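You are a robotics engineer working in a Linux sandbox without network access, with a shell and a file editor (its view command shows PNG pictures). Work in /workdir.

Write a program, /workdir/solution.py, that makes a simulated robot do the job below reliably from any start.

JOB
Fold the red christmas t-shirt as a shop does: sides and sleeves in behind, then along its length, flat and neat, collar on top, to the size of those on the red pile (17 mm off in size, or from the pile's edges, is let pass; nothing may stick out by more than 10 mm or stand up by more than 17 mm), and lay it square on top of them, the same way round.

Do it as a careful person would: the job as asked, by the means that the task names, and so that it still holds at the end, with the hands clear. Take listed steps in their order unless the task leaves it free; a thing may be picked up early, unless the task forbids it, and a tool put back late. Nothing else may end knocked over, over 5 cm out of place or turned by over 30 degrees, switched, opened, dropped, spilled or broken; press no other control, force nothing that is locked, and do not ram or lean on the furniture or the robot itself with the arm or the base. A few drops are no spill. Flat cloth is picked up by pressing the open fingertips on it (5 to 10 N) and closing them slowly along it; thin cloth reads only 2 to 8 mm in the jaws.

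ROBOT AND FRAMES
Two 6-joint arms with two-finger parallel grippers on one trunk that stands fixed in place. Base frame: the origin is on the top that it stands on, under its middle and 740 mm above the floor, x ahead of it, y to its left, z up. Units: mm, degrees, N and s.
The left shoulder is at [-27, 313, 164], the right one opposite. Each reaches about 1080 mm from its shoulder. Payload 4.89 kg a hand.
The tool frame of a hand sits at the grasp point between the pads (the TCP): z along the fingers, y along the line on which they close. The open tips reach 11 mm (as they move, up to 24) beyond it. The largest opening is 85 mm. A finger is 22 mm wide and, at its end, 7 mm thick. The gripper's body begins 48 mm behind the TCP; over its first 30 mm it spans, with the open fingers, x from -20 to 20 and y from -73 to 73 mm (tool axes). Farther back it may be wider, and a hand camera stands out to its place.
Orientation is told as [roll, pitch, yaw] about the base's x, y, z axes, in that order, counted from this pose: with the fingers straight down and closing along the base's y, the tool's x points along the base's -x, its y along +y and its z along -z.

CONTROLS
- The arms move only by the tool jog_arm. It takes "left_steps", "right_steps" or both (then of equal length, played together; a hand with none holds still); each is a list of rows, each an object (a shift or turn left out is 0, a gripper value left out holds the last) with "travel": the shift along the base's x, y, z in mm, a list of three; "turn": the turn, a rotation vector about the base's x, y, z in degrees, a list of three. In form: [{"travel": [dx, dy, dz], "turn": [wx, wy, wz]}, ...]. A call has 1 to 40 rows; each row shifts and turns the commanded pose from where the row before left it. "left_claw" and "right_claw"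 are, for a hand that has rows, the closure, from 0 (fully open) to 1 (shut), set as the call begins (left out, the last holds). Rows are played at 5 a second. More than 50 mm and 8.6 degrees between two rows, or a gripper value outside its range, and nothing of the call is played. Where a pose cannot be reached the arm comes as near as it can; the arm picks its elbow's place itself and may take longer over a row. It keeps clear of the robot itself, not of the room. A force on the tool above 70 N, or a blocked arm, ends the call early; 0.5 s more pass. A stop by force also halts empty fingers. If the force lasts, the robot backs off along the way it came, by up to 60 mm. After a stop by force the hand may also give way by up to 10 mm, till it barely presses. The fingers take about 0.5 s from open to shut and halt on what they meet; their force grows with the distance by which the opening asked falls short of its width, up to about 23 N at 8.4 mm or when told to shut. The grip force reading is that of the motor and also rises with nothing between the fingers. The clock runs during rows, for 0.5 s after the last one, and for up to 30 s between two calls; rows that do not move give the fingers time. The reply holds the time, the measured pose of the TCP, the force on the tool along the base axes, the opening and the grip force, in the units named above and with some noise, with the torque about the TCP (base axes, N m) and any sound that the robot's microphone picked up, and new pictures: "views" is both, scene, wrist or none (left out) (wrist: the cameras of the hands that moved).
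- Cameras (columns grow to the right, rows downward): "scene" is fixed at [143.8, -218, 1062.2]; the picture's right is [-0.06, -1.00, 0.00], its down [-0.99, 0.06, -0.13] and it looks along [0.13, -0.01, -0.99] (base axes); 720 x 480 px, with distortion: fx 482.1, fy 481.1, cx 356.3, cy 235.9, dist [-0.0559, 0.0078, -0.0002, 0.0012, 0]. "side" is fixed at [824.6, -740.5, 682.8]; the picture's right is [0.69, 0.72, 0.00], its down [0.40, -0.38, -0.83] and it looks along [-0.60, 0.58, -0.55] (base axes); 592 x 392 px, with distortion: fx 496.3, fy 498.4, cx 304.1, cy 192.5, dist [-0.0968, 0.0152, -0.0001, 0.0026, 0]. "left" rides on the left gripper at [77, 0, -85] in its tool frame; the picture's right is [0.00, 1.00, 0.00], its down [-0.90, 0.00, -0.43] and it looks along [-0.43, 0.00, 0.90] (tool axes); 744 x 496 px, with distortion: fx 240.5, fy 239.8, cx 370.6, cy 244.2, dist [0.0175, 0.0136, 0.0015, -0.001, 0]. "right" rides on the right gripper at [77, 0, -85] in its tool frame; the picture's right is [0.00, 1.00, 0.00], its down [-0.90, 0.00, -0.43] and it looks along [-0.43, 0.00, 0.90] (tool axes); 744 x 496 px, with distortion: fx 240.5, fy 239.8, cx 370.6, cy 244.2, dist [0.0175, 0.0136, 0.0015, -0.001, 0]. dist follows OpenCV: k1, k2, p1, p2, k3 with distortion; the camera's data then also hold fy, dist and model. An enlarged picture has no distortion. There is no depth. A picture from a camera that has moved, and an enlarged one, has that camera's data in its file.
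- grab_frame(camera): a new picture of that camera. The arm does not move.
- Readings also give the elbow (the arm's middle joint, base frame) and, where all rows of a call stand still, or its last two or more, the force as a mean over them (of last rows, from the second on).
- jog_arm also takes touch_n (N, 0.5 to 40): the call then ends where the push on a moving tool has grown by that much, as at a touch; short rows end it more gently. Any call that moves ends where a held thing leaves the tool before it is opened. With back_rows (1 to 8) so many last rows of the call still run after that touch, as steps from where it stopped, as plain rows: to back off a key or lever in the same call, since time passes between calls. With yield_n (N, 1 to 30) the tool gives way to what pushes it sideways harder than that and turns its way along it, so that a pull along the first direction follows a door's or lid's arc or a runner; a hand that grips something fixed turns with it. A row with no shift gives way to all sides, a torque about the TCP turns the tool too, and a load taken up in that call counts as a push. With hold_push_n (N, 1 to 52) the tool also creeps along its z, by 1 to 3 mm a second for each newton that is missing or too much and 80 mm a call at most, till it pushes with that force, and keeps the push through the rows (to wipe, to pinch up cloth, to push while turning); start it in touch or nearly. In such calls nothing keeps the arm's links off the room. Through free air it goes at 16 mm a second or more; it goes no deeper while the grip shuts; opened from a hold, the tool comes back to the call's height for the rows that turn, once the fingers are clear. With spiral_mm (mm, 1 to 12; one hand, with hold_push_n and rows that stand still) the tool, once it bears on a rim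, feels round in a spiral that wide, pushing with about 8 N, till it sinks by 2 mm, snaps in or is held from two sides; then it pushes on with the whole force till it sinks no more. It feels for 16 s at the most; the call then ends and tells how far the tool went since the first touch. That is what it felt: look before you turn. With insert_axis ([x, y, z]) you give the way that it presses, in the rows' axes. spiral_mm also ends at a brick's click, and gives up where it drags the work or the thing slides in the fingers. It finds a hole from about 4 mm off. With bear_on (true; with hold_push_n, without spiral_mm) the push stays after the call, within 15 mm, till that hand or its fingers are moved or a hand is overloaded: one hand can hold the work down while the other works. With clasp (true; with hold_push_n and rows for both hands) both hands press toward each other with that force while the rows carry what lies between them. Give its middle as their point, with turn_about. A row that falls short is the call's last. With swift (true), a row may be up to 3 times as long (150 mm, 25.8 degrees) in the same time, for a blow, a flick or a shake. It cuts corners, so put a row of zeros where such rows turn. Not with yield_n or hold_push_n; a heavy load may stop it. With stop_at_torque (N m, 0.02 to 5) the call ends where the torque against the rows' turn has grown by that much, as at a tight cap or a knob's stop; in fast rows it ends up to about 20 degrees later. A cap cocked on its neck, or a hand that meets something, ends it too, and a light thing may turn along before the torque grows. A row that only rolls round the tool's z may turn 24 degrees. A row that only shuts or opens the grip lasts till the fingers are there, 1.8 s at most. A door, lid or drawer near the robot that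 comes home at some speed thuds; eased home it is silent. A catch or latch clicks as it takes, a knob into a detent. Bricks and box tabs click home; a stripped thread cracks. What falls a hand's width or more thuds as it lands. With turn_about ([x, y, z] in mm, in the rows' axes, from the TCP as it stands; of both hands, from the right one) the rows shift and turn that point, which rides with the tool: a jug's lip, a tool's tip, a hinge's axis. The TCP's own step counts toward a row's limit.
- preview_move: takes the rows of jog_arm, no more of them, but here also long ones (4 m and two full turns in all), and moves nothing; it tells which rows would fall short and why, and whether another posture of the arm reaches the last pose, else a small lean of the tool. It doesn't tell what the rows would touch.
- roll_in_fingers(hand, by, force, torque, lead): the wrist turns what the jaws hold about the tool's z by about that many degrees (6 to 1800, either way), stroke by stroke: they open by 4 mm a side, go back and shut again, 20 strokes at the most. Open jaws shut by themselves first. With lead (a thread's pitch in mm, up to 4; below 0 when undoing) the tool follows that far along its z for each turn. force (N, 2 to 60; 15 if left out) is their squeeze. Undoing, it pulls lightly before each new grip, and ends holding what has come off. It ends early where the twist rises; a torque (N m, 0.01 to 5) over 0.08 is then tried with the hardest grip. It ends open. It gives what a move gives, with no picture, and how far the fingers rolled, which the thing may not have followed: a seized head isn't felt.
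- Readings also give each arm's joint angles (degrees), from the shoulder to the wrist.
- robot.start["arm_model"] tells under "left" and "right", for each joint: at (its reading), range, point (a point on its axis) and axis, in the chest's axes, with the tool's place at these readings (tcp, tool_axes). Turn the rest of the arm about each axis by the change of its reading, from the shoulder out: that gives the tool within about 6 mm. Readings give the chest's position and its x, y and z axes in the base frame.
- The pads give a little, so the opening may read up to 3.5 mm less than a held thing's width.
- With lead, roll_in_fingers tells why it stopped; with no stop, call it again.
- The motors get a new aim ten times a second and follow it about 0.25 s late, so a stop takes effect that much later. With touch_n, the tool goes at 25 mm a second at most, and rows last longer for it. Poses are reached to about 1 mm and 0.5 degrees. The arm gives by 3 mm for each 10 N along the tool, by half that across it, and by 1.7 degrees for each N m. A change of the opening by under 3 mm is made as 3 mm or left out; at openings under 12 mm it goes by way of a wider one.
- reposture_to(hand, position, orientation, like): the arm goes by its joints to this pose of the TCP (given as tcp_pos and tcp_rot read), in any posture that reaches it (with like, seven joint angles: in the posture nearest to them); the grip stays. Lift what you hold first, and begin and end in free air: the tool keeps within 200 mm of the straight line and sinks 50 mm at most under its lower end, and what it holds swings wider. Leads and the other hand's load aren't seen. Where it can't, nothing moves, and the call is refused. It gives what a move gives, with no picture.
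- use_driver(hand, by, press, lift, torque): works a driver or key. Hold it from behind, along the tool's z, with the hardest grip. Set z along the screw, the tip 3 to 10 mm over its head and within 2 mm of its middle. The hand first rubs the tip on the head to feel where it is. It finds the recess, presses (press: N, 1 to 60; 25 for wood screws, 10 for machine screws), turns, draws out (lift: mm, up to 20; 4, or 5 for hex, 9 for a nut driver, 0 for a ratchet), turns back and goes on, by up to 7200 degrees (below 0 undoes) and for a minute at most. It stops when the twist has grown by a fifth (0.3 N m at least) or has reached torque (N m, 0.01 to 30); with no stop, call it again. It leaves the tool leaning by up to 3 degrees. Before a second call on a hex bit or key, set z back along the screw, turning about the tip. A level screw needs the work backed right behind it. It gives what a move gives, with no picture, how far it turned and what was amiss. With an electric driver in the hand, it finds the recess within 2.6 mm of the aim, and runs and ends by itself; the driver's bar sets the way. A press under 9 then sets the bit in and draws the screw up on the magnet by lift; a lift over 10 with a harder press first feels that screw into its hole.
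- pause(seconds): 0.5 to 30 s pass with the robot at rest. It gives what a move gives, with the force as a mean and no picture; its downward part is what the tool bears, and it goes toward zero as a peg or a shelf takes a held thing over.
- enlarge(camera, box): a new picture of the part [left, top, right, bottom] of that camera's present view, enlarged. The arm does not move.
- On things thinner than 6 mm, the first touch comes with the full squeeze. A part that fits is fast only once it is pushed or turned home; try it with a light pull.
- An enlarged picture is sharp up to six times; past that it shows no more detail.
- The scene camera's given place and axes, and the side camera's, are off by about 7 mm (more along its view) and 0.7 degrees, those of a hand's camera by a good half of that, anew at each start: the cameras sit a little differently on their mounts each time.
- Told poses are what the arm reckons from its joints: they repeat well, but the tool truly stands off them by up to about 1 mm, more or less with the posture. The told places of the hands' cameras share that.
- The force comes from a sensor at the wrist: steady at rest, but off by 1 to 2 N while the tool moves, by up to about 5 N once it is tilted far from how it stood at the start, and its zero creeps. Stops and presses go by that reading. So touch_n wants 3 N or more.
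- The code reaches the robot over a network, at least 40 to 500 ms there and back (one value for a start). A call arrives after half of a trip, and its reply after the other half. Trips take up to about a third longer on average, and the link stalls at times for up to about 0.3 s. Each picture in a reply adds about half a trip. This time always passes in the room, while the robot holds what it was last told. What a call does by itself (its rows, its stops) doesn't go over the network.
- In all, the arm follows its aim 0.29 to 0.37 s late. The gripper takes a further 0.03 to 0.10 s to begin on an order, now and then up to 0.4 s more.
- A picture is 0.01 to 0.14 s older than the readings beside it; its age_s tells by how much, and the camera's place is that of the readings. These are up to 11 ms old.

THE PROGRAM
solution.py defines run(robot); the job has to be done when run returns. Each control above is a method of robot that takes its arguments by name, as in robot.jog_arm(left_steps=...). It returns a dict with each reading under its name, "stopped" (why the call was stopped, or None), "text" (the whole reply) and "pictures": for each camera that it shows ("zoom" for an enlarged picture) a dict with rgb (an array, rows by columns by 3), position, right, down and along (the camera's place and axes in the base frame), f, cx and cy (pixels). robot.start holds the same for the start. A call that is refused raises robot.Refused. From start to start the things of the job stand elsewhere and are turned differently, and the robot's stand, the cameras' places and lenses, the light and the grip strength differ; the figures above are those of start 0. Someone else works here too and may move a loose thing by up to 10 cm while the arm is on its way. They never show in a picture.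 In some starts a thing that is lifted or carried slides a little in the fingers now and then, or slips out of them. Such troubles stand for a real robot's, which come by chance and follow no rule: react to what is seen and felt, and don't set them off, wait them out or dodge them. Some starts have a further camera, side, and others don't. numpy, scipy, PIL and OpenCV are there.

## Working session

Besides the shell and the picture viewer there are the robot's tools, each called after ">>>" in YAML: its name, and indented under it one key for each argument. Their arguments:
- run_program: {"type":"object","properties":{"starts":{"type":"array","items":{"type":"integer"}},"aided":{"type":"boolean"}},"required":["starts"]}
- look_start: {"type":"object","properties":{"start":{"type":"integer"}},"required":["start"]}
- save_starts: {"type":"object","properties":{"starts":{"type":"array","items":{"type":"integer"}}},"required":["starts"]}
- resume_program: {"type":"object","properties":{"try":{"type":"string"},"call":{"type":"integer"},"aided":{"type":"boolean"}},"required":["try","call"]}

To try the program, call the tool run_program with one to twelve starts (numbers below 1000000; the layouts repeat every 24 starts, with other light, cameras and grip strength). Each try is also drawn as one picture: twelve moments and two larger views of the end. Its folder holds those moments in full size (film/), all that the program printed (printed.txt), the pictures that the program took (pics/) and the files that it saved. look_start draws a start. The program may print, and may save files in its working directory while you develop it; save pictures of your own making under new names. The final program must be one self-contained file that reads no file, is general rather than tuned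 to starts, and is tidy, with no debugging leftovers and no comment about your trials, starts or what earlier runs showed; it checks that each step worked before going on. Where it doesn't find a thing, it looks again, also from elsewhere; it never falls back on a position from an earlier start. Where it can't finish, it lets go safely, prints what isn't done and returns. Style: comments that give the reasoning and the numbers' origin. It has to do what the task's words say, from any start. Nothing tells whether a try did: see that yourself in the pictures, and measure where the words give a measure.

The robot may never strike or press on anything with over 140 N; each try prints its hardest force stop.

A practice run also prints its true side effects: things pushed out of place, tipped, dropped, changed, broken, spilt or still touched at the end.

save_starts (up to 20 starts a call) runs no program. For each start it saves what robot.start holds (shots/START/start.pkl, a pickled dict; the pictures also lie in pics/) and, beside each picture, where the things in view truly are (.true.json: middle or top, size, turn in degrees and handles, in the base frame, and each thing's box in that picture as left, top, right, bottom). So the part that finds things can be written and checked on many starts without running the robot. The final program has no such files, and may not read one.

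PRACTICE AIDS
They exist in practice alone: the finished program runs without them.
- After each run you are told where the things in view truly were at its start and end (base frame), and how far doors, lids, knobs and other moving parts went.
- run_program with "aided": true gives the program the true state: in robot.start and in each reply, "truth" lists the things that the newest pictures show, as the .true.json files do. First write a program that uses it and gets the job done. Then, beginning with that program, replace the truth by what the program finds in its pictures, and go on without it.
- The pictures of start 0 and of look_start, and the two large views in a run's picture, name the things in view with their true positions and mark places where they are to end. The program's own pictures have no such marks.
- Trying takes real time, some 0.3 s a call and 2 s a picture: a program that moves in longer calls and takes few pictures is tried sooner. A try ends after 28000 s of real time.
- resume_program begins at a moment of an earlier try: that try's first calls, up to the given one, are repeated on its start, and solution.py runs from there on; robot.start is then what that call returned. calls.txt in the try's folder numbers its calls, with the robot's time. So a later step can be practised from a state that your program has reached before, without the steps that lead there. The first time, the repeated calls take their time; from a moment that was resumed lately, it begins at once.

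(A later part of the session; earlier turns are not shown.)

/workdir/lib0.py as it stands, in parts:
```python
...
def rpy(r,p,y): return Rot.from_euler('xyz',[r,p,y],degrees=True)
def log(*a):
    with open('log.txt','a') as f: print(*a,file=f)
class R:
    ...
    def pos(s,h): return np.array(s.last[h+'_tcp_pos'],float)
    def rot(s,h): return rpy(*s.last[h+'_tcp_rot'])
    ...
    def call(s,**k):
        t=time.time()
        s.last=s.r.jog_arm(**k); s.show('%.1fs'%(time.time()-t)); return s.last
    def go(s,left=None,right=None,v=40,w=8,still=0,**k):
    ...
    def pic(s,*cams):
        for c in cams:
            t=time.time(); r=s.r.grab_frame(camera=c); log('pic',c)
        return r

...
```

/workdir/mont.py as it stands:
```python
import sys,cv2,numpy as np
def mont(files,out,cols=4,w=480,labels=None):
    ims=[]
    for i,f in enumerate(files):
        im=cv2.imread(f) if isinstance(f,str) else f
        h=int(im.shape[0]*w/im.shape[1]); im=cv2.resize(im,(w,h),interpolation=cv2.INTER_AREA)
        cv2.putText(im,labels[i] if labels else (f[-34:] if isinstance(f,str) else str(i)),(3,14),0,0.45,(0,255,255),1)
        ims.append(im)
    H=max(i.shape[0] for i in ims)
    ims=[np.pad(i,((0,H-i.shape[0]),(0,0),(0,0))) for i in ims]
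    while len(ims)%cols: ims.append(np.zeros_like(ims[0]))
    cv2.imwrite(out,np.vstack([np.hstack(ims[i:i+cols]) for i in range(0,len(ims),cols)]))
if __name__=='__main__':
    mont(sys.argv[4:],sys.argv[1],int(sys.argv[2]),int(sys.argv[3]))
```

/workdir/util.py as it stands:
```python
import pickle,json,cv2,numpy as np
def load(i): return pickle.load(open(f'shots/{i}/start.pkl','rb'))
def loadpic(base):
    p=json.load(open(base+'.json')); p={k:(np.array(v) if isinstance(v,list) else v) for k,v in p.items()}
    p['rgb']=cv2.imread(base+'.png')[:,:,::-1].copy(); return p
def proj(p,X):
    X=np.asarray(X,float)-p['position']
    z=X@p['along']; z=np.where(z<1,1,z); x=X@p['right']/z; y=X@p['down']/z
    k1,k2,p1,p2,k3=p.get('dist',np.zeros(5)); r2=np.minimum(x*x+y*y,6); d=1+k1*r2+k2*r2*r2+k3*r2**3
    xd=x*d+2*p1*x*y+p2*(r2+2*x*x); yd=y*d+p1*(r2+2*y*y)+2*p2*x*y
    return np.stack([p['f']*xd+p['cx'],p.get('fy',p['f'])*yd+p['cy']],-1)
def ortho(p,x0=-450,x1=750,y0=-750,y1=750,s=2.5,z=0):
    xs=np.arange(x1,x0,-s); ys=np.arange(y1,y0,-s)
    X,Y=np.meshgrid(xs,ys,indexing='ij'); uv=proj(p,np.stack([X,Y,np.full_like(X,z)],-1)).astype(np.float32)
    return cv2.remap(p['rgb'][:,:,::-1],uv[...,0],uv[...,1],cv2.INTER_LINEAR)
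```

```bash
cd /workdir; ls runs; cat runs/005_start16/log.txt | cut -c1-400; python3 -c "
import pickle
o=pickle.load(open('runs/005_start0/survey.pkl','rb'))
print(o[0]);print(o[10]);print(o[-1])"
```

```text
003_start8
004_start8
004_start9
005_start0
005_start16
005_start20
3.0s t 3.9 stop None | l [180.5, 141.4, 129.0] [0.0, 0.1, -55.4] F[0.5, -0.2, 0.0] gap 51.2 g0.1 | r [369.7, 8.7, 129.8] [-0.2, -0.1, 124.8] F[0.4, -0.6, 0.5] gap 51.2 g0.0
    T [[276.0, 43.0, 1.0], [222.0, 82.0, 1.0], [187.0, 106.0, 5.0], [347.0, 2.0, 1.0]] [210.0, 147.0, 1.0] 0.24 73.0
1.6s t 5.3 stop None | l [180.5, 141.0, 40.7] [-0.2, 0.2, -55.4] F[0.7, 0.1, -0.2] gap 51.2 g0.0 | r [369.5, 7.4, 40.5] [0.0, -0.2, 124.7] F[0.2, -0.2, 0.9] gap 51.2 g0.0
    T [[276.0, 43.0, 1.0], [222.0, 82.0, 1.0], [187.0, 106.0, 5.0], [347.0, 2.0, 1.0]] [210.0, 147.0, 1.0] 0.24 73.0
3.8s t 6.6 stop None | l [180.3, 141.2, 35.8] [-0.1, 0.1, -55.4] F[0.4, -0.3, -0.1] gap 51.2 g0.0 | r [369.8, 7.4, 37.4] [0.0, -0.2, 124.7] F[0.0, 0.0, 0.4] gap 51.2 g0.0
    T [[276.0, 43.0, 1.0], [222.0, 82.0, 1.0], [187.0, 106.0, 5.0], [348.0, 2.0, 1.0]] [210.0, 149.0, 1.0] 0.24 73.0
15.5s t 10.1 stop None | l [180.7, 140.6, 32.6] [-0.2, 0.1, -55.4] F[-0.2, 0.4, 5.5] gap 3.6 g26.3 | r [369.8, 7.6, 29.1] [0.0, -0.1, 124.7] F[0.5, -0.5, 4.1] gap 3.1 g19.6
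    T [[276.0, 43.0, 1.0], [222.0, 82.0, 1.0], [187.0, 107.0, 4.0], [348.0, -1.0, 1.0]] [206.0, 146.0, 2.0] 0.24 69.0
16.7s t 13.4 stop None | l [329.5, 230.6, 499.1] [0.2, 0.1, -89.8] F[0.9, -0.2, -0.8] gap 3.6 g26.6 | r [328.8, -11.4, 498.3] [0.1, 0.1, 90.0] F[0.2, 0.5, -1.2] gap 3.1 g19.4
    T [[342.0, -43.0, 201.0], [359.0, 202.0, 128.0], [324.0, 240.0, 303.0], [341.0, -14.0, 443.0]] [344.0, 211.0, 451.0] 0.16 501.0
6.7s t 14.4 stop None | l [330.1, 249.8, 500.7] [0.3, 0.0, -89.8] F[1.0, -0.7, -0.2] gap 3.6 g26.9 | r [330.3, -29.7, 499.9] [0.1, 0.0, 90.0] F[0.1, 1.2, -0.1] gap 3.1 g20.2
    T [[314.0, -49.0, 203.0], [351.0, 210.0, 128.0], [323.0, 258.0, 304.0], [351.0, -33.0, 444.0]] [340.0, 222.0, 458.0] 0.15 502.0
pic side
6.9s t 16.5 stop None | l [520.4, 249.8, 420.5] [0.2, 0.1, -89.8] F[0.8, -0.5, 0.2] gap 3.6 g26.7 | r [520.5, -29.9, 420.2] [0.2, 0.0, 90.0] F[0.0, 0.3, -0.1] gap 3.1 g20.7
    T [[527.0, -49.0, 123.0], [565.0, 210.0, 50.0], [524.0, 255.0, 224.0], [542.0, -34.0, 365.0]] [530.0, 222.0, 378.0] 0.15 421.0
7.3s t 18.6 stop None | l [438.9, 330.3, 248.8] [0.3, 0.1, -89.8] F[0.5, -0.9, 0.5] gap 3.6 g26.8 | r [439.4, 50.4, 249.8] [0.1, 0.1, 90.0] F[0.7, 0.5, 0.0] gap 3.1 g20.2
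    T [[443.0, 12.0, 2.0], [532.0, 229.0, 2.0], [431.0, 328.0, 51.0], [459.0, 47.0, 194.0]] [448.0, 302.0, 206.0] 0.25 250.0
12.8s t 21.6 stop None | l [199.0, 233.2, 47.0] [0.3, 0.0, -89.8] F[1.5, -0.2, 0.9] gap 3.6 g26.8 | r [189.7, -50.1, 39.8] [0.0, 0.0, 90.0] F[0.6, 1.7, 0.5] gap 3.1 g19.6
     ["left hand out of reach, approached as far as the arm can: row 12 (row 12: the arm would meet the robot's body; short by 11.0 mm and 0.0 degrees)"]
    T [[448.0, -38.0, 2.0], [502.0, 227.0, 2.0], [326.0, 272.0, 20.0], [223.0, -58.0, 17.0]] [215.0, 205.0, 20.0] 0.64 50.0
5.1s t 23.2 stop None | l [199.0, 233.0, 47.0] [0.3, 0.0, -89.8] F[0.7, 0.7, 0.6] gap 42.9 g0.0 | r [190.3, -51.2, 39.9] [0.1, 0.0, 90.0] F[0.3, 0.6, 0.4] gap 43.2 g0.1
    T [[448.0, -38.0, 2.0], [502.0, 227.0, 2.0], [327.0, 272.0, 19.0], [232.0, -50.0, 15.0]] [213.0, 198.0, 24.0] 0.68 40.0
6.6s t 26.5 stop None | l [349.5, 150.0, 400.4] [0.1, 19.8, -0.1] F[0.6, -1.1, 0.6] gap 42.9 g0.0 | r [399.0, -350.8, 400.3] [0.0, 0.0, -0.1] F[0.3, -0.2, -0.7] gap 43.2 g0.1
    T [[448.0, -38.0, 2.0], [502.0, 227.0, 2.0], [327.0, 272.0, 19.0], [231.0, -50.0, 16.0]] [213.0, 198.0, 24.0] 0.68 39.0
(100, -550, -90, {'stopped': None, 'text': "right hand would fall short: row 2, 3 (row 2: the arm would meet the robot's body; short by 85.0 mm and 0.0 degrees; no clear posture reaches the last pose from here; it does with the tool turned by [30.0, 0.0, 0.0] degrees about the base axes)", 'right hand would fall short': "row 2, 3 (row 2: the arm would meet the robot's body; short by 85.0 mm and 0.0 degrees; no clear posture reaches the last pose from here; it does with the tool turned by [30.0, 0.0, 0.0] degrees about the base axes)", 'truth': [{'name': 'red christmas t-shirt', 'centre': [228.0, -138.0, 26.0], 'corners': [[337.0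, -181.0, 5.0], [296.0, -63.0, 31.0], [135.0, -40.0, 7.0], [187.0, -244.0, 8.0]], 'top_z': 73.0, 'own_corners': [[211.0, -130.0, 1.0], [241.0, -189.0, 1.0], [260.0, -227.0, 5.0], [167.0, -60.0, 1.0]], 'lies_open': 0.24, 'neck': [220.0, -252.0, 1.0]}]})
(100, -310, 0, {'stopped': None, 'text': "right hand would fall short: row 2, 3 (row 2: the arm would meet the robot's body; short by 100.0 mm and 0.0 degrees; no clear posture reaches the last pose from here)", 'right hand would fall short': "row 2, 3 (row 2: the arm would meet the robot's body; short by 100.0 mm and 0.0 degrees; no clear posture reaches the last pose from here)", 'truth': [{'name': 'red christmas t-shirt', 'centre': [228.0, -138.0, 26.0], 'corners': [[337.0, -181.0, 5.0], [296.0, -63.0, 31.0], [135.0, -40.0, 7.0], [187.0, -244.0, 8.0]], 'top_z': 73.0, 'own_corners': [[211.0, -130.0, 1.0], [241.0, -189.0, 1.0], [260.0, -227.0, 5.0], [167.0, -60.0, 1.0]], 'lies_open': 0.24, 'neck': [220.0, -252.0, 1.0]}]})
(400, 0, 90, {'stopped': None, 'text': 'every row is in reach', 'every row is in reach': '', 'truth': [{'name': 'red christmas t-shirt', 'centre': [228.0, -138.0, 26.0], 'corners': [[337.0, -181.0, 5.0], [296.0, -63.0, 31.0], [135.0, -40.0, 7.0], [187.0, -244.0, 8.0]], 'top_z': 73.0, 'own_corners': [[211.0, -130.0, 1.0], [241.0, -189.0, 1.0], [260.0, -227.0, 5.0], [167.0, -60.0, 1.0]], 'lies_open': 0.24, 'neck': [220.0, -252.0, 1.0]}]})
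```

```bash
cd /workdir; python3 -c "
import pickle,re
o=pickle.load(open('runs/005_start0/survey.pkl','rb'))
for yaw in (-90,0,90):
  print('yaw',yaw,'   y=-550 -450 -380 -310 -240 -170 -100 0')
  for x in (400,340,280,220,160,100):
    s=''
    for a in o:
      if a[0]==x and a[2]==yaw:
        t=a[3]['text']; m=re.search(r'row (\d): (.*?); short by ([\d.]+)',t)
        s+='%10s'%('ok' if not m else m.group(1)+m.group(2).split()[-1][:4]+str(int(float(m.group(3)))))
    print(x,s)
"; P=runs/005_start16/pics; Q=runs/005_start20/pics; python3 mont.py v/a.png 3 660 $(ls $P/*_side.png | tail -1) $(ls $P/*_scene.png | tail -1) $(ls $P/*_left.png | tail -1) $(ls $Q/*_side.png | tail -1) $(ls $Q/*_scene.png | tail -1) $(ls $Q/*_left.png | tail -1)
```

```text
yaw -90    y=-550 -450 -380 -310 -240 -170 -100 0
400         ok        ok        ok        ok        ok        ok        ok        ok
340         ok        ok        ok        ok        ok        ok        ok        ok
280         ok   3body31   3body31    3body9        ok        ok        ok        ok
220     2body7   2body31   2body49   2body28   3body15        ok        ok        ok
160    2body51   2body92  2body106   2body86   2body14        ok        ok        ok
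100    2body85  2body152  2body164  2body141   2body70        ok        ok   3body36
yaw 0    y=-550 -450 -380 -310 -240 -170 -100 0
400         ok        ok        ok        ok        ok        ok        ok        ok
340         ok        ok        ok        ok        ok        ok        ok        ok
280         ok   3body30   3body30    3body6        ok        ok        ok        ok
220    2body10   2body45   2body27   2body18   3body14        ok        ok        ok
160    2body71  2body106   2body93   2body59    2body7        ok        ok        ok
100   2body123  2body165  2body154  2body100   2body42        ok        ok   3body34
yaw 90    y=-550 -450 -380 -310 -240 -170 -100 0
400         ok        ok        ok        ok        ok        ok        ok        ok
340         ok        ok        ok        ok        ok        ok        ok        ok
280         ok   3body31   3body30    3body6        ok        ok        ok        ok
220    3body43   2body22   2body48   2body27   3body12        ok        ok        ok
160    2shou52   2body89  2body103   2body85   2body11        ok        ok        ok
100   2shou117  2body151  2body162  2body139   2body69        ok        ok   3body36
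```

View /workdir/v/a.png

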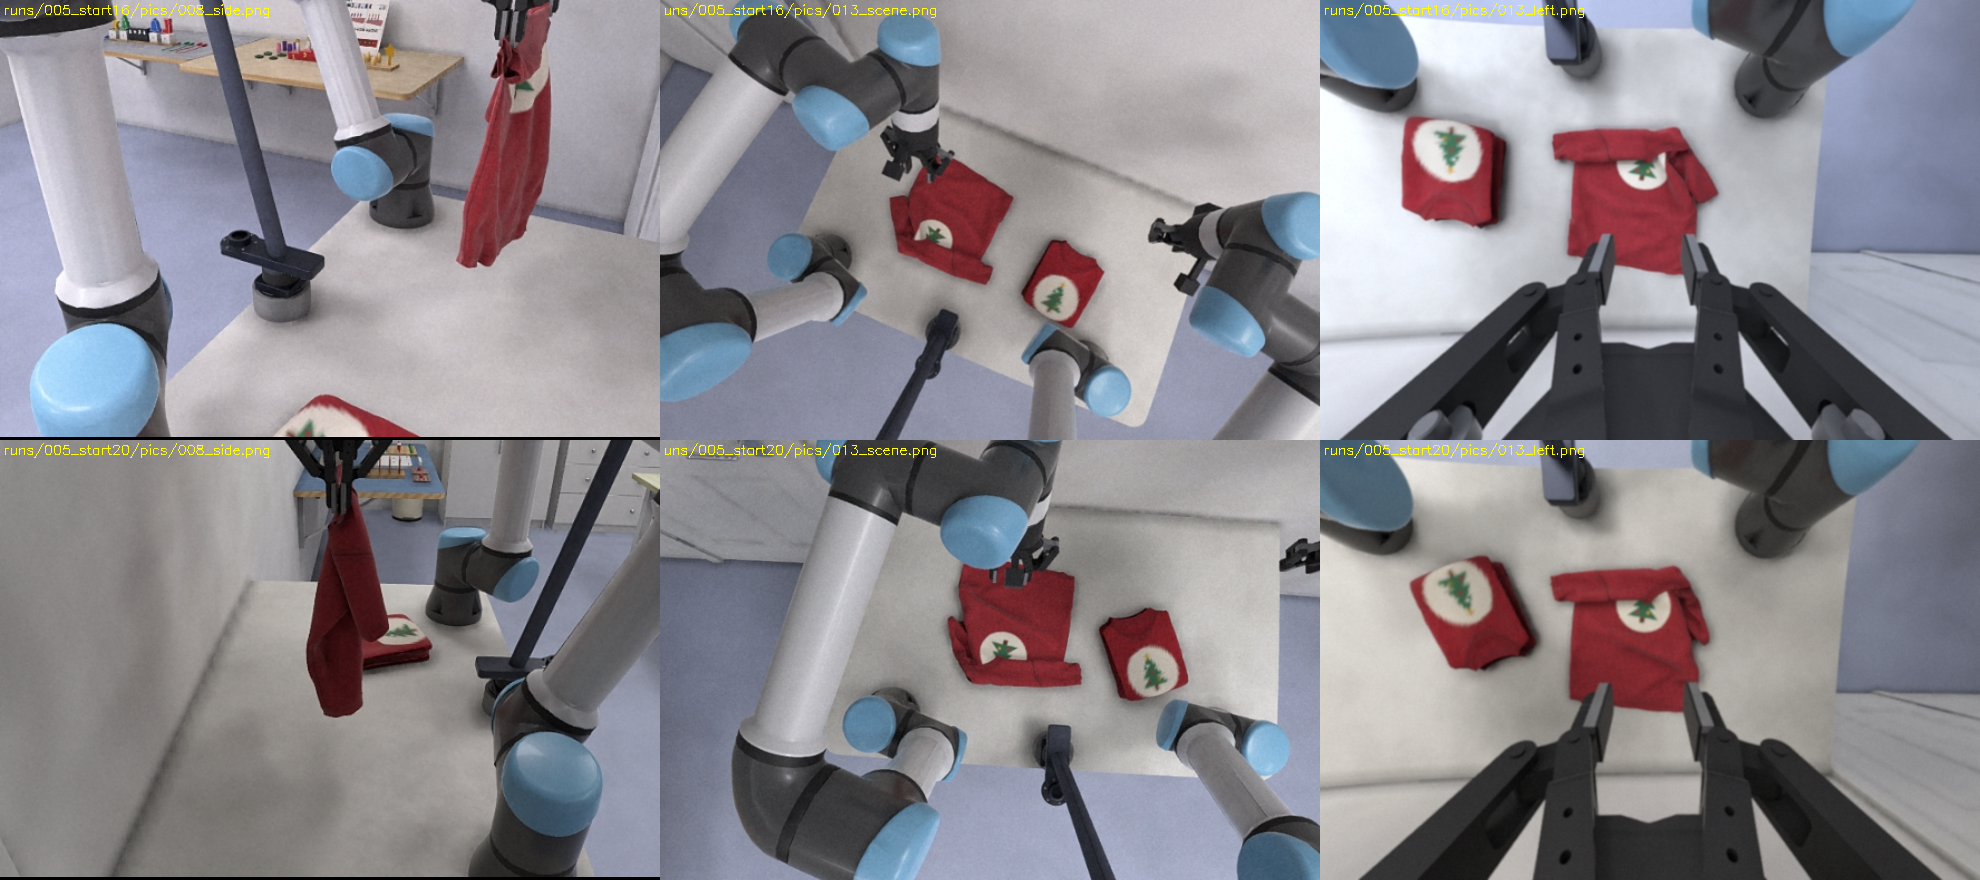

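```bash
cd /workdir; cat >> lib0.py <<'E'
    def path(s,left=None,right=None,v=40,w=8,still=0,**k):
        """lists of (pos, rot) waypoints, same count for both hands"""
        G={h:g for h,g in (('left',left),('right',right)) if g is not None}
        cur={h:(s.pos(h),s.rot(h)) for h in G}; rows={h:[] for h in G}
        for i in range(len(next(iter(G.values())))):
            d={};n=1
            for h,g in G.items():
                p,o=g[i] if len(g[i])==2 else (g[i],None)
                p=np.array(p,float); o=cur[h][1] if o is None else (o if isinstance(o,Rot) else rpy(*o))
                d[h]=(p-cur[h][0],(o*cur[h][1].inv()).as_rotvec(degrees=True)); cur[h]=(p,o)
                n=max(n,int(np.ceil(np.linalg.norm(d[h][0])/v)),int(np.ceil(np.linalg.norm(d[h][1])/w)))
            for h in G: rows[h]+=[{'travel':(d[h][0]/n).tolist(),'turn':(d[h][1]/n).tolist()}]*n
        for h in G: rows[h]+=[{}]*still
        N=len(rows[h]); views=k.pop('views',None)
        for a in range(0,N,40):
            kk=dict(k)
            if views and a+40>=N: kk['views']=views
            s.call(**{h+'_steps':rows[h][a:a+40] for h in G},**kk)
        return s.last
    def T(s):
        t=s.r.grab_frame(camera='scene')['truth'][0]; return np.array(t['own_corners']),np.array(t['neck'])
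E
cat > e4.py <<'E'
def run(robot):
    r=R(robot); t0=time.time(); log(t0)
    r.path(left=[[140,200,420],[150,200,360],[300,200,270],[480,220,90],[570,230,34]],right=[[140,-80,420],[150,-80,360],[300,-80,270],[480,-60,90],[520,-48,34]],v=40,views='both')
    r.call(left_steps=[{}]*2,right_steps=[{}]*2,left_claw=.5,right_claw=.5)
    r.path(left=[[560,230,120],([380,100,330],[0,25,0])],right=[[520,-48,120],([400,-350,400],[0,0,0])],views='both')
    log(time.time()-t0)
E
cat lib0.py e4.py > solution.py
```

```text
(no output)
```

>>> resume_program:
  try: "005_start16"
  call: 6
  aided: true

```text
start 16: the program ran to its end; ended at 25 s after 3 calls; force stops 0; side effects: none; picture: runs/006_start16/film.png
truly, at the start (base frame, mm): red christmas t-shirt middle [257.0, 42.0, 26.0], its own corners (two of the hem, then the upper outer ends) [[276.0, 43.0, 1.0], [222.0, 82.0, 1.0], [187.0, 106.0, 5.0], [347.0, 2.0, 1.0]], the middle of its top edge [210.0, 147.0, 1.0], 24% lying open; folded red t-shirt middle [267.0, -276.0, 31.0], turned -99.0 degrees; folded red t-shirt middle [277.0, -279.0, 10.0], turned -101.0 degrees
truly, at the end (base frame, mm): red christmas t-shirt middle [423.0, 109.0, 10.0], its own corners (two of the hem, then the upper outer ends) [[295.0, -76.0, 10.0], [202.0, 188.0, 2.0], [384.0, 237.0, 1.0], [518.0, -53.0, 1.0]], the middle of its top edge [565.0, 198.0, 2.0], 69% lying open; folded red t-shirt middle [267.0, -276.0, 31.0], turned -99.0 degrees; folded red t-shirt middle [277.0, -279.0, 10.0], turned -101.0 degrees
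```

```bash
cd /workdir; cat > last.sh <<'E'
#!/bin/bash
# newest run dir (optionally matching $1)
ls -d /workdir/runs/*$1 | tail -1
E
chmod +x last.sh; D=$(./last.sh); echo $D; cut -c1-300 $D/log.txt; cat $D/calls.txt; P=$D/pics; python3 mont.py v/a.png 2 900 $(ls $P/*_scene.png | tail -1) $(ls $P/*_left.png | tail -1)
```

```text
/workdir/runs/006_start16
1798181976.8349817
29.2s t 19.8 stop None | l [569.3, 230.1, 34.3] [0.2, 0.0, -89.8] F[-0.3, -0.6, 0.6] gap 3.6 g26.8 | r [519.9, -47.1, 34.4] [0.1, 0.0, 90.0] F[-0.3, 1.4, 0.8] gap 3.1 g19.9
    T [[295.0, -76.0, 10.0], [202.0, 188.0, 2.0], [383.0, 237.0, 1.0], [521.0, -55.0, 1.0]] [563.0, 206.0, 1.0] 0.67 42.0
6.5s t 21.2 stop None | l [569.6, 230.2, 34.1] [0.2, 0.0, -89.8] F[0.1, -0.1, -0.2] gap 42.9 g0.1 | r [520.4, -47.3, 33.5] [0.1, 0.0, 90.0] F[0.2, 0.0, 0.3] gap 43.2 g0.0
    T [[295.0, -76.0, 10.0], [202.0, 188.0, 2.0], [384.0, 237.0, 1.0], [517.0, -53.0, 1.0]] [565.0, 198.0, 2.0] 0.68 41.0
7.6s t 24.9 stop None | l [379.7, 100.8, 330.0] [0.2, 24.7, 0.1] F[0.8, -1.4, 1.1] gap 42.9 g0.1 | r [399.0, -350.5, 399.8] [0.2, 0.1, -0.2] F[0.1, -0.2, -0.3] gap 43.2 g0.1
    T [[295.0, -76.0, 10.0], [202.0, 188.0, 2.0], [384.0, 237.0, 1.0], [518.0, -53.0, 1.0]] [565.0, 198.0, 2.0] 0.69 41.0
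43.34551954269409
1 3.9 s jog_arm
2 5.3 s jog_arm
3 6.6 s jog_arm
4 10.1 s jog_arm
5 13.4 s jog_arm
6 14.4 s jog_arm
7 19.8 s jog_arm
8 21.2 s jog_arm
9 24.9 s jog_arm
```

View /workdir/v/a.png

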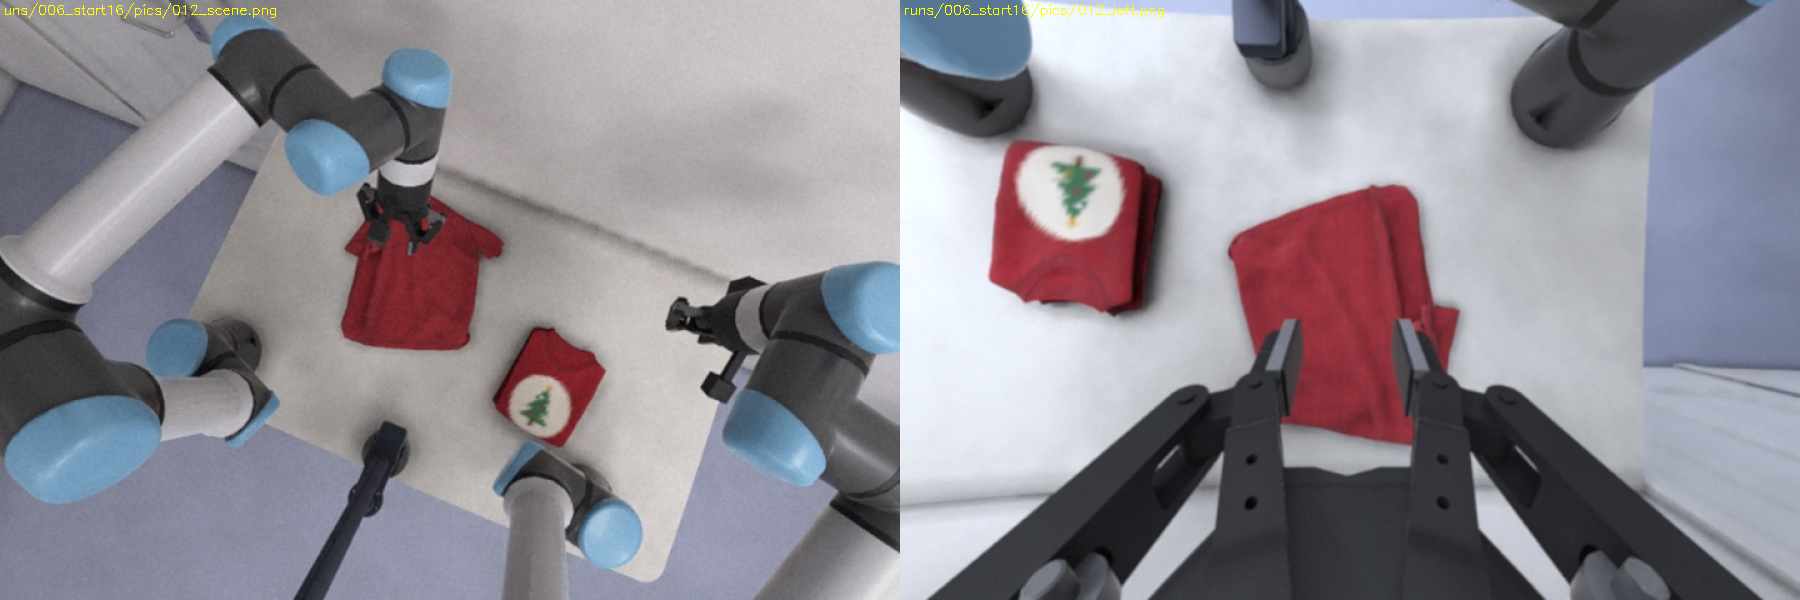

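```bash
cd /workdir; cat >> util.py <<'E'
def gridded(p,x0,x1,y0,y1,s=0.7,z=0,step=50,gain=1.0):
    im=ortho(p,x0,x1,y0,y1,s,z); im=np.clip(im*gain,0,255).astype(np.uint8); ov=im.copy()
    for x in range(int(np.ceil(x0/step))*step,int(x1),step): cv2.line(ov,(0,int((x1-x)/s)),(4000,int((x1-x)/s)),(0,255,0),1); cv2.putText(im,str(x),(0,int((x1-x)/s)),0,.5,(255,0,0))
    for y in range(int(np.ceil(y0/step))*step,int(y1),step): cv2.line(ov,(int((y1-y)/s),0),(int((y1-y)/s),4000),(0,255,0),1); cv2.putText(im,str(y),(int((y1-y)/s),15),0,.5,(255,0,0))
    return cv2.addWeighted(im,.75,ov,.25,0)
E
python3 - <<'E'
from util import *
a=gridded(loadpic('runs/006_start16/pics/012_scene'),150,650,-150,350,.6,gain=1.3)
b=gridded(loadpic('runs/006_start16/pics/012_left'),150,650,-150,350,.6,gain=1.3)
cv2.imwrite('v/a.png',np.hstack([a,b]))
E
```

```text
(no output)
```

View /workdir/v/a.png

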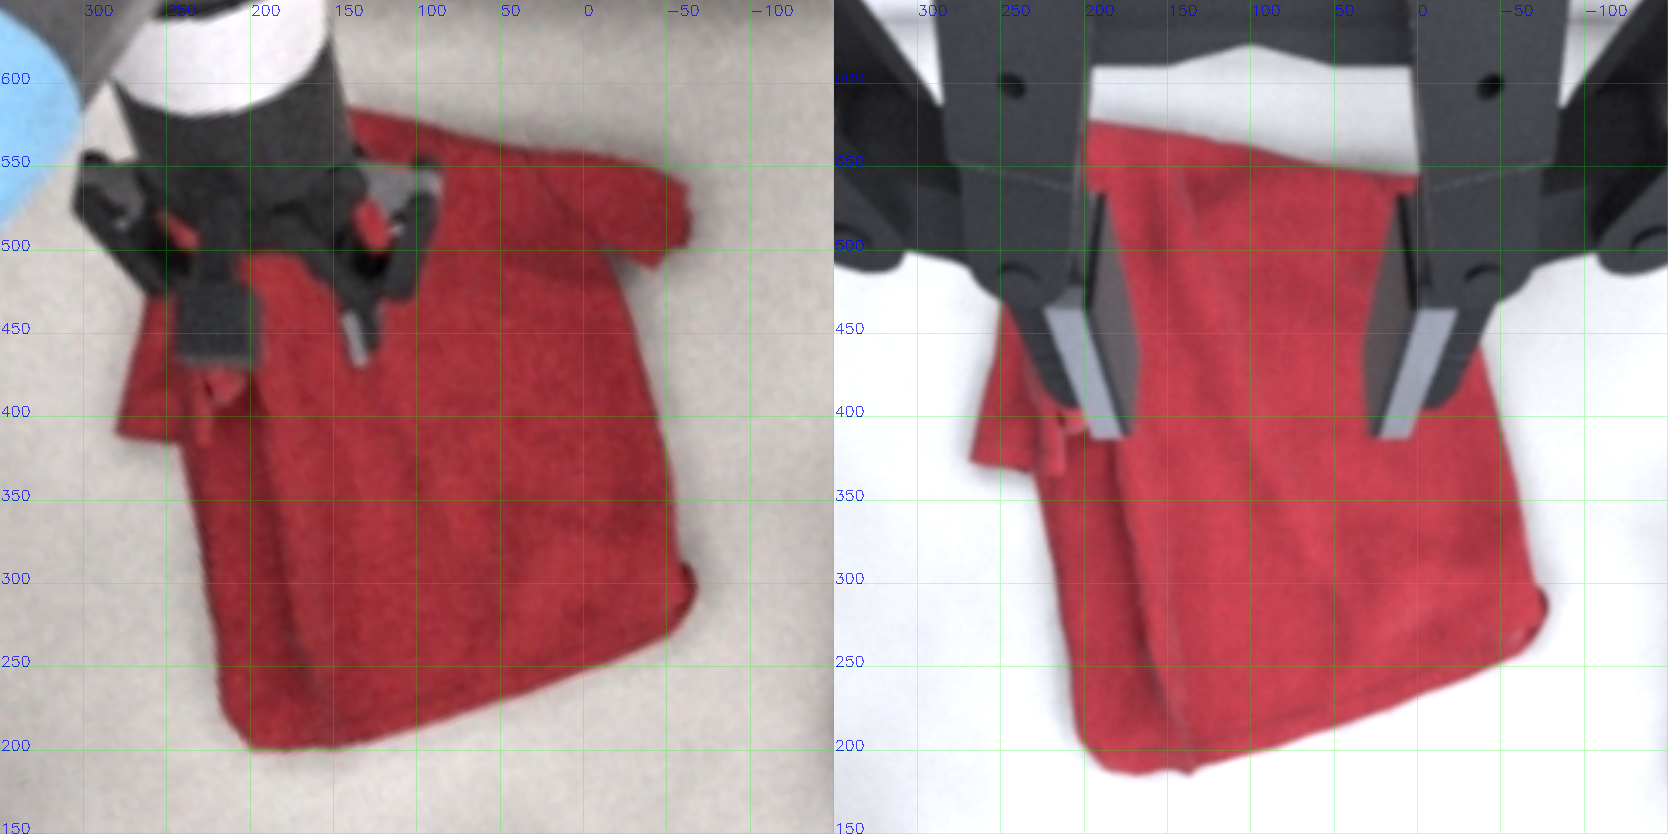

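```bash
cd /workdir; cat >> lib0.py <<'E'
    def pinch(s,left=None,right=None,op=0.4,push=5,views=None):
        """each: (xy, yaw)"""
        G={h:g for h,g in (('left',left),('right',right)) if g is not None}
        s.path(**{h:[([*g[0],110],[0,0,g[1]]),[*g[0],27]] for h,g in G.items()},**{h+'_claw':op for h in G})
        s.call(**{h+'_steps':[{}]*3 for h in G},hold_push_n=push)
        s.call(**{h+'_steps':[{}]*2 for h in G},**{h+'_claw':1 for h in G},hold_push_n=push,**({'views':views} if views else {}))
    def release(s,*hs,op=.6):
        s.call(**{h+'_steps':[{}] for h in hs},**{h+'_claw':op for h in hs})
    def look(s,h,x,y,z=380):
        o='right' if h=='left' else 'left'; sg=1 if o=='left' else -1
        s.path(**{h:[s.pos(h)+[0,0,80],([x,y,z],[0,15,0])],o:[s.pos(o)+[0,0,80],([400,sg*450,380],[0,0,0])]},views='both',left_claw=0.5,right_claw=0.5)
        s.call(**{h+'_steps':[{}]*2,h+'_claw':0},views='wrist')
E
cat > e5.py <<'E'
def run(robot):
    r=R(robot); t0=time.time()
    t=robot.start['truth'][0]
    c=np.array(t['centre'][:2]); n=np.array(t['neck'][:2])
    var=0 if c[0]>250 else 1
    a=np.arctan2(*(n-c)[::-1])-np.arctan2(113,21)
    M=np.array([[np.cos(a),-np.sin(a)],[np.sin(a),np.cos(a)]])
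    p1=c+M@(np.array([220,235])-[227,110]); p2=c+M@(np.array([300,18])-[227,110])
    ya=np.degrees(a)
    r.pinch((p1,ya-90),(p2,ya+90))
    r.path(left=[([250,210,450],[0,0,-90])],right=[([250,-60,450],[0,0,90])])
    r.path(left=[[140,220,420],[150,220,360],[300,220,270],[450,230,90],[540,240,34]],right=[[140,-60,420],[150,-60,360],[300,-60,270],[450,-50,90],[490,-36,34]],v=45)
    r.release('left','right')
    C,N=r.T(); log(C,N)
    if var==0:
        r.pinch((C[2,:2]+[15,0],-90),(C[3,:2]+[0,15],90),views='wrist')
        r.path(left=[([300,300,450],[0,0,-90])],right=[([300,-60,450],[0,0,90])])
        r.go(left=[300,360,450],right=[300,-120,450],v=5,touch_n=3,views='both')
        r.pic('side')
        a,b=r.pos('left')[1]-4,r.pos('right')[1]+4
        W=[(170,380),(170,300),(300,220),(430,60),(500,34)]
        r.path(left=[[x,a,z] for x,z in W],right=[[x,b,z] for x,z in W])
    else:
        r.pinch((C[2,:2]+[15,0],-90),(C[3,:2]+[0,15],90),views='wrist')
        b=r.pos('right'); a=r.pos('left')
        r.path(left=[a+[40,0,50],[b[0],b[1]+380,70]],right=[b,b])
        r.go(left=[b[0],b[1]+480,36],v=5,touch_n=3,views='both')
    r.release('left','right')
    r.look('left',420,120)
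    log(time.time()-t0)
E
cat lib0.py e5.py > solution.py
```

```text
(no output)
```

>>> run_program:
  starts: [16,20]
  aided: true

```text
start 16: the program ran to its end; ended at 42 s after 17 calls; force stops 0; side effects: none; picture: runs/007_start16/film.png
truly, at the start (base frame, mm): red christmas t-shirt middle [257.0, 42.0, 26.0], its own corners (two of the hem, then the upper outer ends) [[276.0, 43.0, 1.0], [222.0, 82.0, 1.0], [187.0, 106.0, 5.0], [347.0, 2.0, 1.0]], the middle of its top edge [210.0, 147.0, 1.0], 24% lying open; folded red t-shirt middle [267.0, -276.0, 31.0], turned -99.0 degrees; folded red t-shirt middle [277.0, -279.0, 10.0], turned -101.0 degrees
truly, at the end (base frame, mm): red christmas t-shirt middle [425.0, 123.0, 8.0], its own corners (two of the hem, then the upper outer ends) [[243.0, -43.0, 2.0], [230.0, 265.0, 11.0], [487.0, 321.0, 10.0], [507.0, -86.0, 1.0]], the middle of its top edge [412.0, 133.0, 2.0], 66% lying open; folded red t-shirt middle [267.0, -276.0, 31.0], turned -99.0 degrees; folded red t-shirt middle [277.0, -279.0, 10.0], turned -101.0 degrees

start 20: the program ran to its end; ended at 36 s after 15 calls; force stops 0; side effects: none; picture: runs/007_start20/film.png
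truly, at the start (base frame, mm): red christmas t-shirt middle [243.0, 8.0, 26.0], its own corners (two of the hem, then the upper outer ends) [[260.0, 0.0, 1.0], [228.0, 59.0, 1.0], [208.0, 96.0, 5.0], [306.0, -68.0, 1.0]], the middle of its top edge [247.0, 123.0, 1.0], 24% lying open; folded red t-shirt middle [264.0, -224.0, 31.0], turned -70.0 degrees; folded red t-shirt middle [272.0, -215.0, 10.0], turned -72.0 degrees
truly, at the end (base frame, mm): red christmas t-shirt middle [459.0, 211.0, 11.0], its own corners (two of the hem, then the upper outer ends) [[284.0, 81.0, 4.0], [305.0, 353.0, 12.0], [488.0, 383.0, 11.0], [492.0, 6.0, 7.0]], the middle of its top edge [559.0, 230.0, 2.0], 57% lying open; folded red t-shirt middle [264.0, -224.0, 31.0], turned -70.0 degrees
```

```bash
cd /workdir; D=$(./last.sh 16); E=$(./last.sh 20); cut -c1-250 $D/log.txt | tail -22; P=$D/pics; Q=$E/pics; python3 mont.py v/a.png 3 660 $(ls $P/*_side.png | tail -1) $(ls $P/*_scene.png | tail -1) $(ls $P/*_left.png | tail -1)  $(ls $Q/*_scene.png | tail -2) $(ls $Q/*_left.png | tail -1)
```

```text
 [486. -39.   1.]] [536. 206.   2.]
9.6s t 19.2 stop None | l [379.1, 241.0, 27.3] [-0.1, 0.2, -90.1] F[0.8, 0.5, 1.2] gap 51.2 g0.5 | r [485.8, -24.1, 27.1] [-0.3, 0.0, 89.9] F[0.2, -0.3, 0.1] gap 51.2 g0.0
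    T [[242.0, -74.0, 10.0], [166.0, 208.0, 12.0], [364.0, 244.0, 1.0], [487.0, -38.0, 1.0]] [501.0, 201.0, 1.0] 0.67 46.0
5.4s t 20.5 stop None | l [378.8, 240.4, 25.5] [0.1, 0.2, -90.1] F[0.8, 0.6, 2.1] gap 51.2 g0.7 | r [485.9, -24.1, 21.7] [-0.3, 0.0, 89.9] F[0.9, 0.1, 0.9] gap 51.2 g0.1
    T [[242.0, -74.0, 10.0], [166.0, 208.0, 12.0], [364.0, 244.0, 1.0], [487.0, -38.0, 1.0]] [501.0, 201.0, 1.0] 0.67 46.0
39.6s t 26.4 stop None | l [379.6, 240.9, 28.7] [0.1, 0.3, -90.1] F[1.2, 0.2, 6.0] gap 6.8 g5.6 | r [486.4, -24.0, 23.6] [-0.1, 0.0, 89.9] F[1.1, 0.3, 6.4] gap 6.5 g11.6
    T [[237.0, -71.0, 11.0], [187.0, 224.0, 12.0], [378.0, 252.0, 5.0], [488.0, -42.0, 3.0]] [502.0, 201.0, 2.0] 0.64 46.0
23.5s t 29.6 stop None | l [299.4, 299.0, 447.7] [0.0, 0.1, -90.1] F[0.4, -2.1, -0.4] gap 6.0 g5.1 | r [299.4, -60.0, 447.1] [0.0, 0.0, 89.9] F[0.9, 2.0, -1.1] gap 6.5 g11.8
    T [[300.0, 24.0, 188.0], [271.0, 300.0, 230.0], [299.0, 310.0, 423.0], [301.0, -78.0, 426.0]] [321.0, 135.0, 320.0] 0.15 464.0
11.3s t 31.2 stop stopped in row 5 (right hand): the force on the tool changed by as much as was asked; the commanded pose now lies on the row's line, as far along as the tool got | l [299.7, 311.3, 448.5] [-0.1, -0.4, -90.2] F[0.4, -1.7, 0.2] gap 5.
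     ["stopped in row 5 (right hand): the force on the tool changed by as much as was asked; the commanded pose now lies on the row's line, as far along as the tool got"]
    T [[289.0, -31.0, 178.0], [275.0, 267.0, 179.0], [299.0, 321.0, 423.0], [301.0, -90.0, 426.0]] [319.0, 133.0, 328.0] 0.14 462.0
pic side
22.8s t 35.6 stop None | l [499.3, 307.5, 34.8] [-0.4, 0.0, -90.2] F[0.6, -0.8, 0.4] gap 5.7 g3.2 | r [499.6, -67.4, 34.5] [0.3, 0.1, 89.9] F[0.1, 0.1, 0.2] gap 6.5 g11.3
    T [[242.0, -43.0, 2.0], [230.0, 265.0, 11.0], [498.0, 318.0, 10.0], [501.0, -85.0, 13.0]] [413.0, 133.0, 2.0] 0.64 49.0
5.2s t 36.7 stop None | l [499.6, 307.7, 33.4] [-0.3, 0.0, -90.2] F[0.2, 0.0, 0.1] gap 33.5 g0.0 | r [499.6, -67.5, 34.5] [0.2, 0.1, 89.9] F[0.1, -0.5, 0.3] gap 34.3 g0.0
    T [[243.0, -43.0, 2.0], [230.0, 265.0, 11.0], [490.0, 319.0, 12.0], [506.0, -85.0, 1.0]] [412.0, 133.0, 2.0] 0.66 44.0
8.6s t 40.4 stop None | l [420.8, 120.1, 380.5] [0.3, 15.0, 0.3] F[1.0, -1.2, 0.3] gap 42.4 g0.1 | r [400.5, -450.3, 379.2] [-0.2, -0.1, 0.3] F[0.9, -0.4, 0.1] gap 42.4 g0.1
    T [[243.0, -43.0, 2.0], [230.0, 265.0, 11.0], [487.0, 321.0, 10.0], [507.0, -86.0, 1.0]] [412.0, 133.0, 2.0] 0.66 42.0
1.3s t 41.8 stop None | l [420.8, 120.1, 380.4] [0.2, 15.1, 0.2] F[0.9, -1.4, 0.3] gap 85.3 g0.0 | r [400.6, -450.2, 379.2] [-0.2, -0.1, 0.3] F[0.7, -0.5, 0.1] gap 42.4 g0.0
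    T [[243.0, -43.0, 2.0], [230.0, 265.0, 11.0], [487.0, 321.0, 10.0], [507.0, -86.0, 1.0]] [412.0, 133.0, 2.0] 0.66 42.0
216.5879249572754
```

View /workdir/v/a.png

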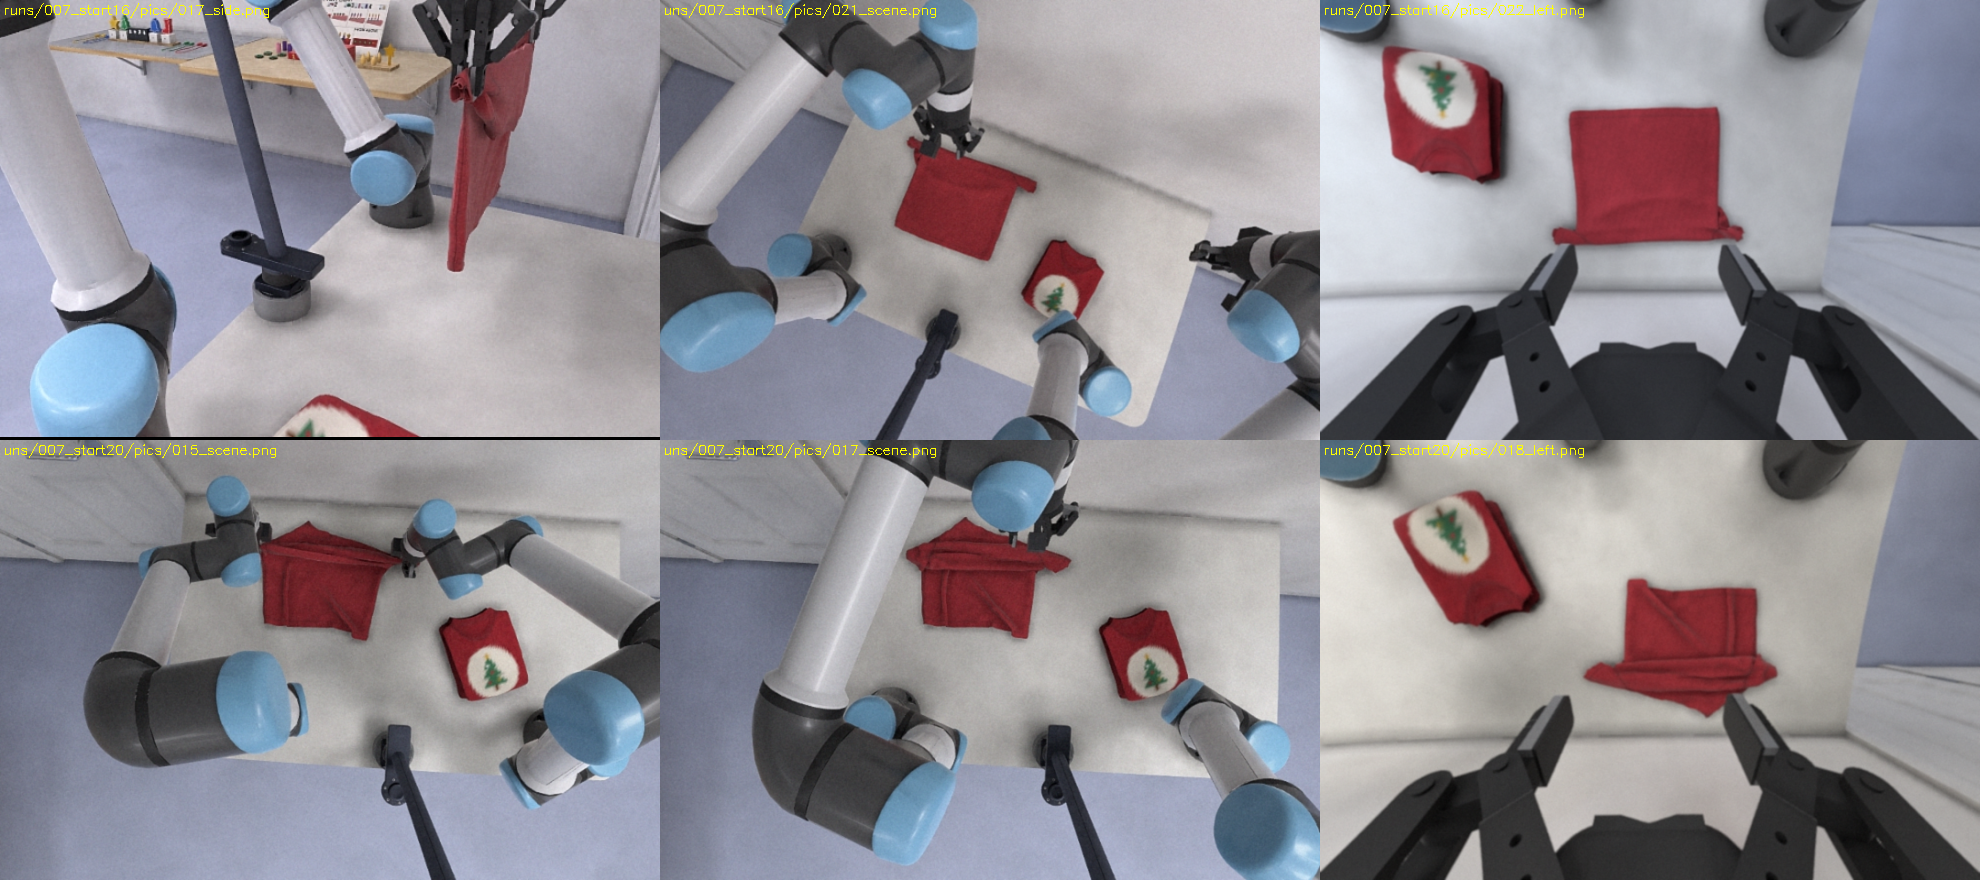

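```bash
cd /workdir; cat >> lib0.py <<'E'
    def pinch2(s,left=None,right=None,op=0.5,z=21.5,views=None):
        G={h:g for h,g in (('left',left),('right',right)) if g is not None}
        s.path(**{h:[([*g[0],90],[0,0,g[1]]),[*g[0],35],[*g[0],z+3],[*g[0],z]] for h,g in G.items()},**{h+'_claw':op for h in G},**({'views':views} if views else {}))
        s.call(**{h+'_steps':[{'travel':[0,0,1]}]*2 for h in G},**{h+'_claw':1 for h in G},**({'views':views} if views else {}))
def unit(v): return v/np.linalg.norm(v)
E
cat > e6.py <<'E'
def run(robot):
    r=R(robot); t0=time.time()
    t=robot.start['truth'][0]
    c=np.array(t['centre'][:2]); n=np.array(t['neck'][:2])
    var={257:0,243:1,238:2,227:3}[int(c[0])]
    a=np.arctan2(*(n-c)[::-1])-np.arctan2(113,21)
    M=np.array([[np.cos(a),-np.sin(a)],[np.sin(a),np.cos(a)]])
    p1=c+M@(np.array([220,235])-[227,110]); p2=c+M@(np.array([300,18])-[227,110])
    ya=np.degrees(a)
    r.pinch((p1,ya-90),(p2,ya+90))
    r.path(left=[([250,210,450],[0,0,-90])],right=[([250,-60,450],[0,0,90])])
    r.path(left=[[140,220,420],[150,220,360],[300,220,270],[450,230,90],[540,240,34]],right=[[140,-60,420],[150,-60,360],[300,-60,270],[450,-50,90],[490,-36,34]],v=45)
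    N1=r.pos('left')[:2]
    r.release('left','right')
    C,N=r.T(); C=C[:,:2]; log(C,N)
    sl=N1+.5*(C[2]-N1)+[0,5]; sr=C[3]+.3*(N1-C[3])+[5,0]
    def stretch(y,d0,d1,z=450):
        r.path(left=[([250,y+d0/2,z],[0,0,-90])],right=[([250,y-d0/2,z],[0,0,90])])
        r.go(left=[250,y+d1/2,z],right=[250,y-d1/2,z],v=5,touch_n=3,views='both'); r.pic('side')
        return r.pos('left')[1]-3,r.pos('right')[1]+3
    if var in (0,3):
        (r.pinch if var==0 else r.pinch2)((sl,-90),(sr,90),views='wrist')
        a,b=stretch(100,240,340)
        W=[(130,400),(140,330),(290,240),(450,70),(510,34)]
        r.path(left=[[x,a,z] for x,z in W],right=[[x,b,z] for x,z in W])
    if var==1:
        e=unit(C[1]-C[0]); d=np.array([e[1],-e[0]])
        r.pinch2((C[1]-e*12+d*12,-90),(C[0]+e*12+d*12,90),views='wrist')
        a,b=stretch(100,240,340)
        W=[(130,440),(140,370),(290,280),(450,90),(540,34)]
        r.path(left=[[x,a,z] for x,z in W],right=[[x,b,z] for x,z in W])
    if var==2:
        e=unit(C[1]-C[0]); d=np.array([e[1],-e[0]])
        r.pinch2((C[0]+e*12+d*12,-90),(sr,90),views='wrist')
        r.path(left=[(r.pos('left')+[0,0,100])],right=[r.pos('right')+[0,0,100]])
        a,b=stretch(100,280,400)
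        W=[(130,430),(140,360),(290,270),(450,90),(520,34)]
        r.path(left=[[x,a,z] for x,z in W],right=[[x,b,z] for x,z in W])
    r.release('left','right')
    r.look('left',480,100)
    log(time.time()-t0)
E
cat lib0.py e6.py > solution.py
```

```text
(no output)
```

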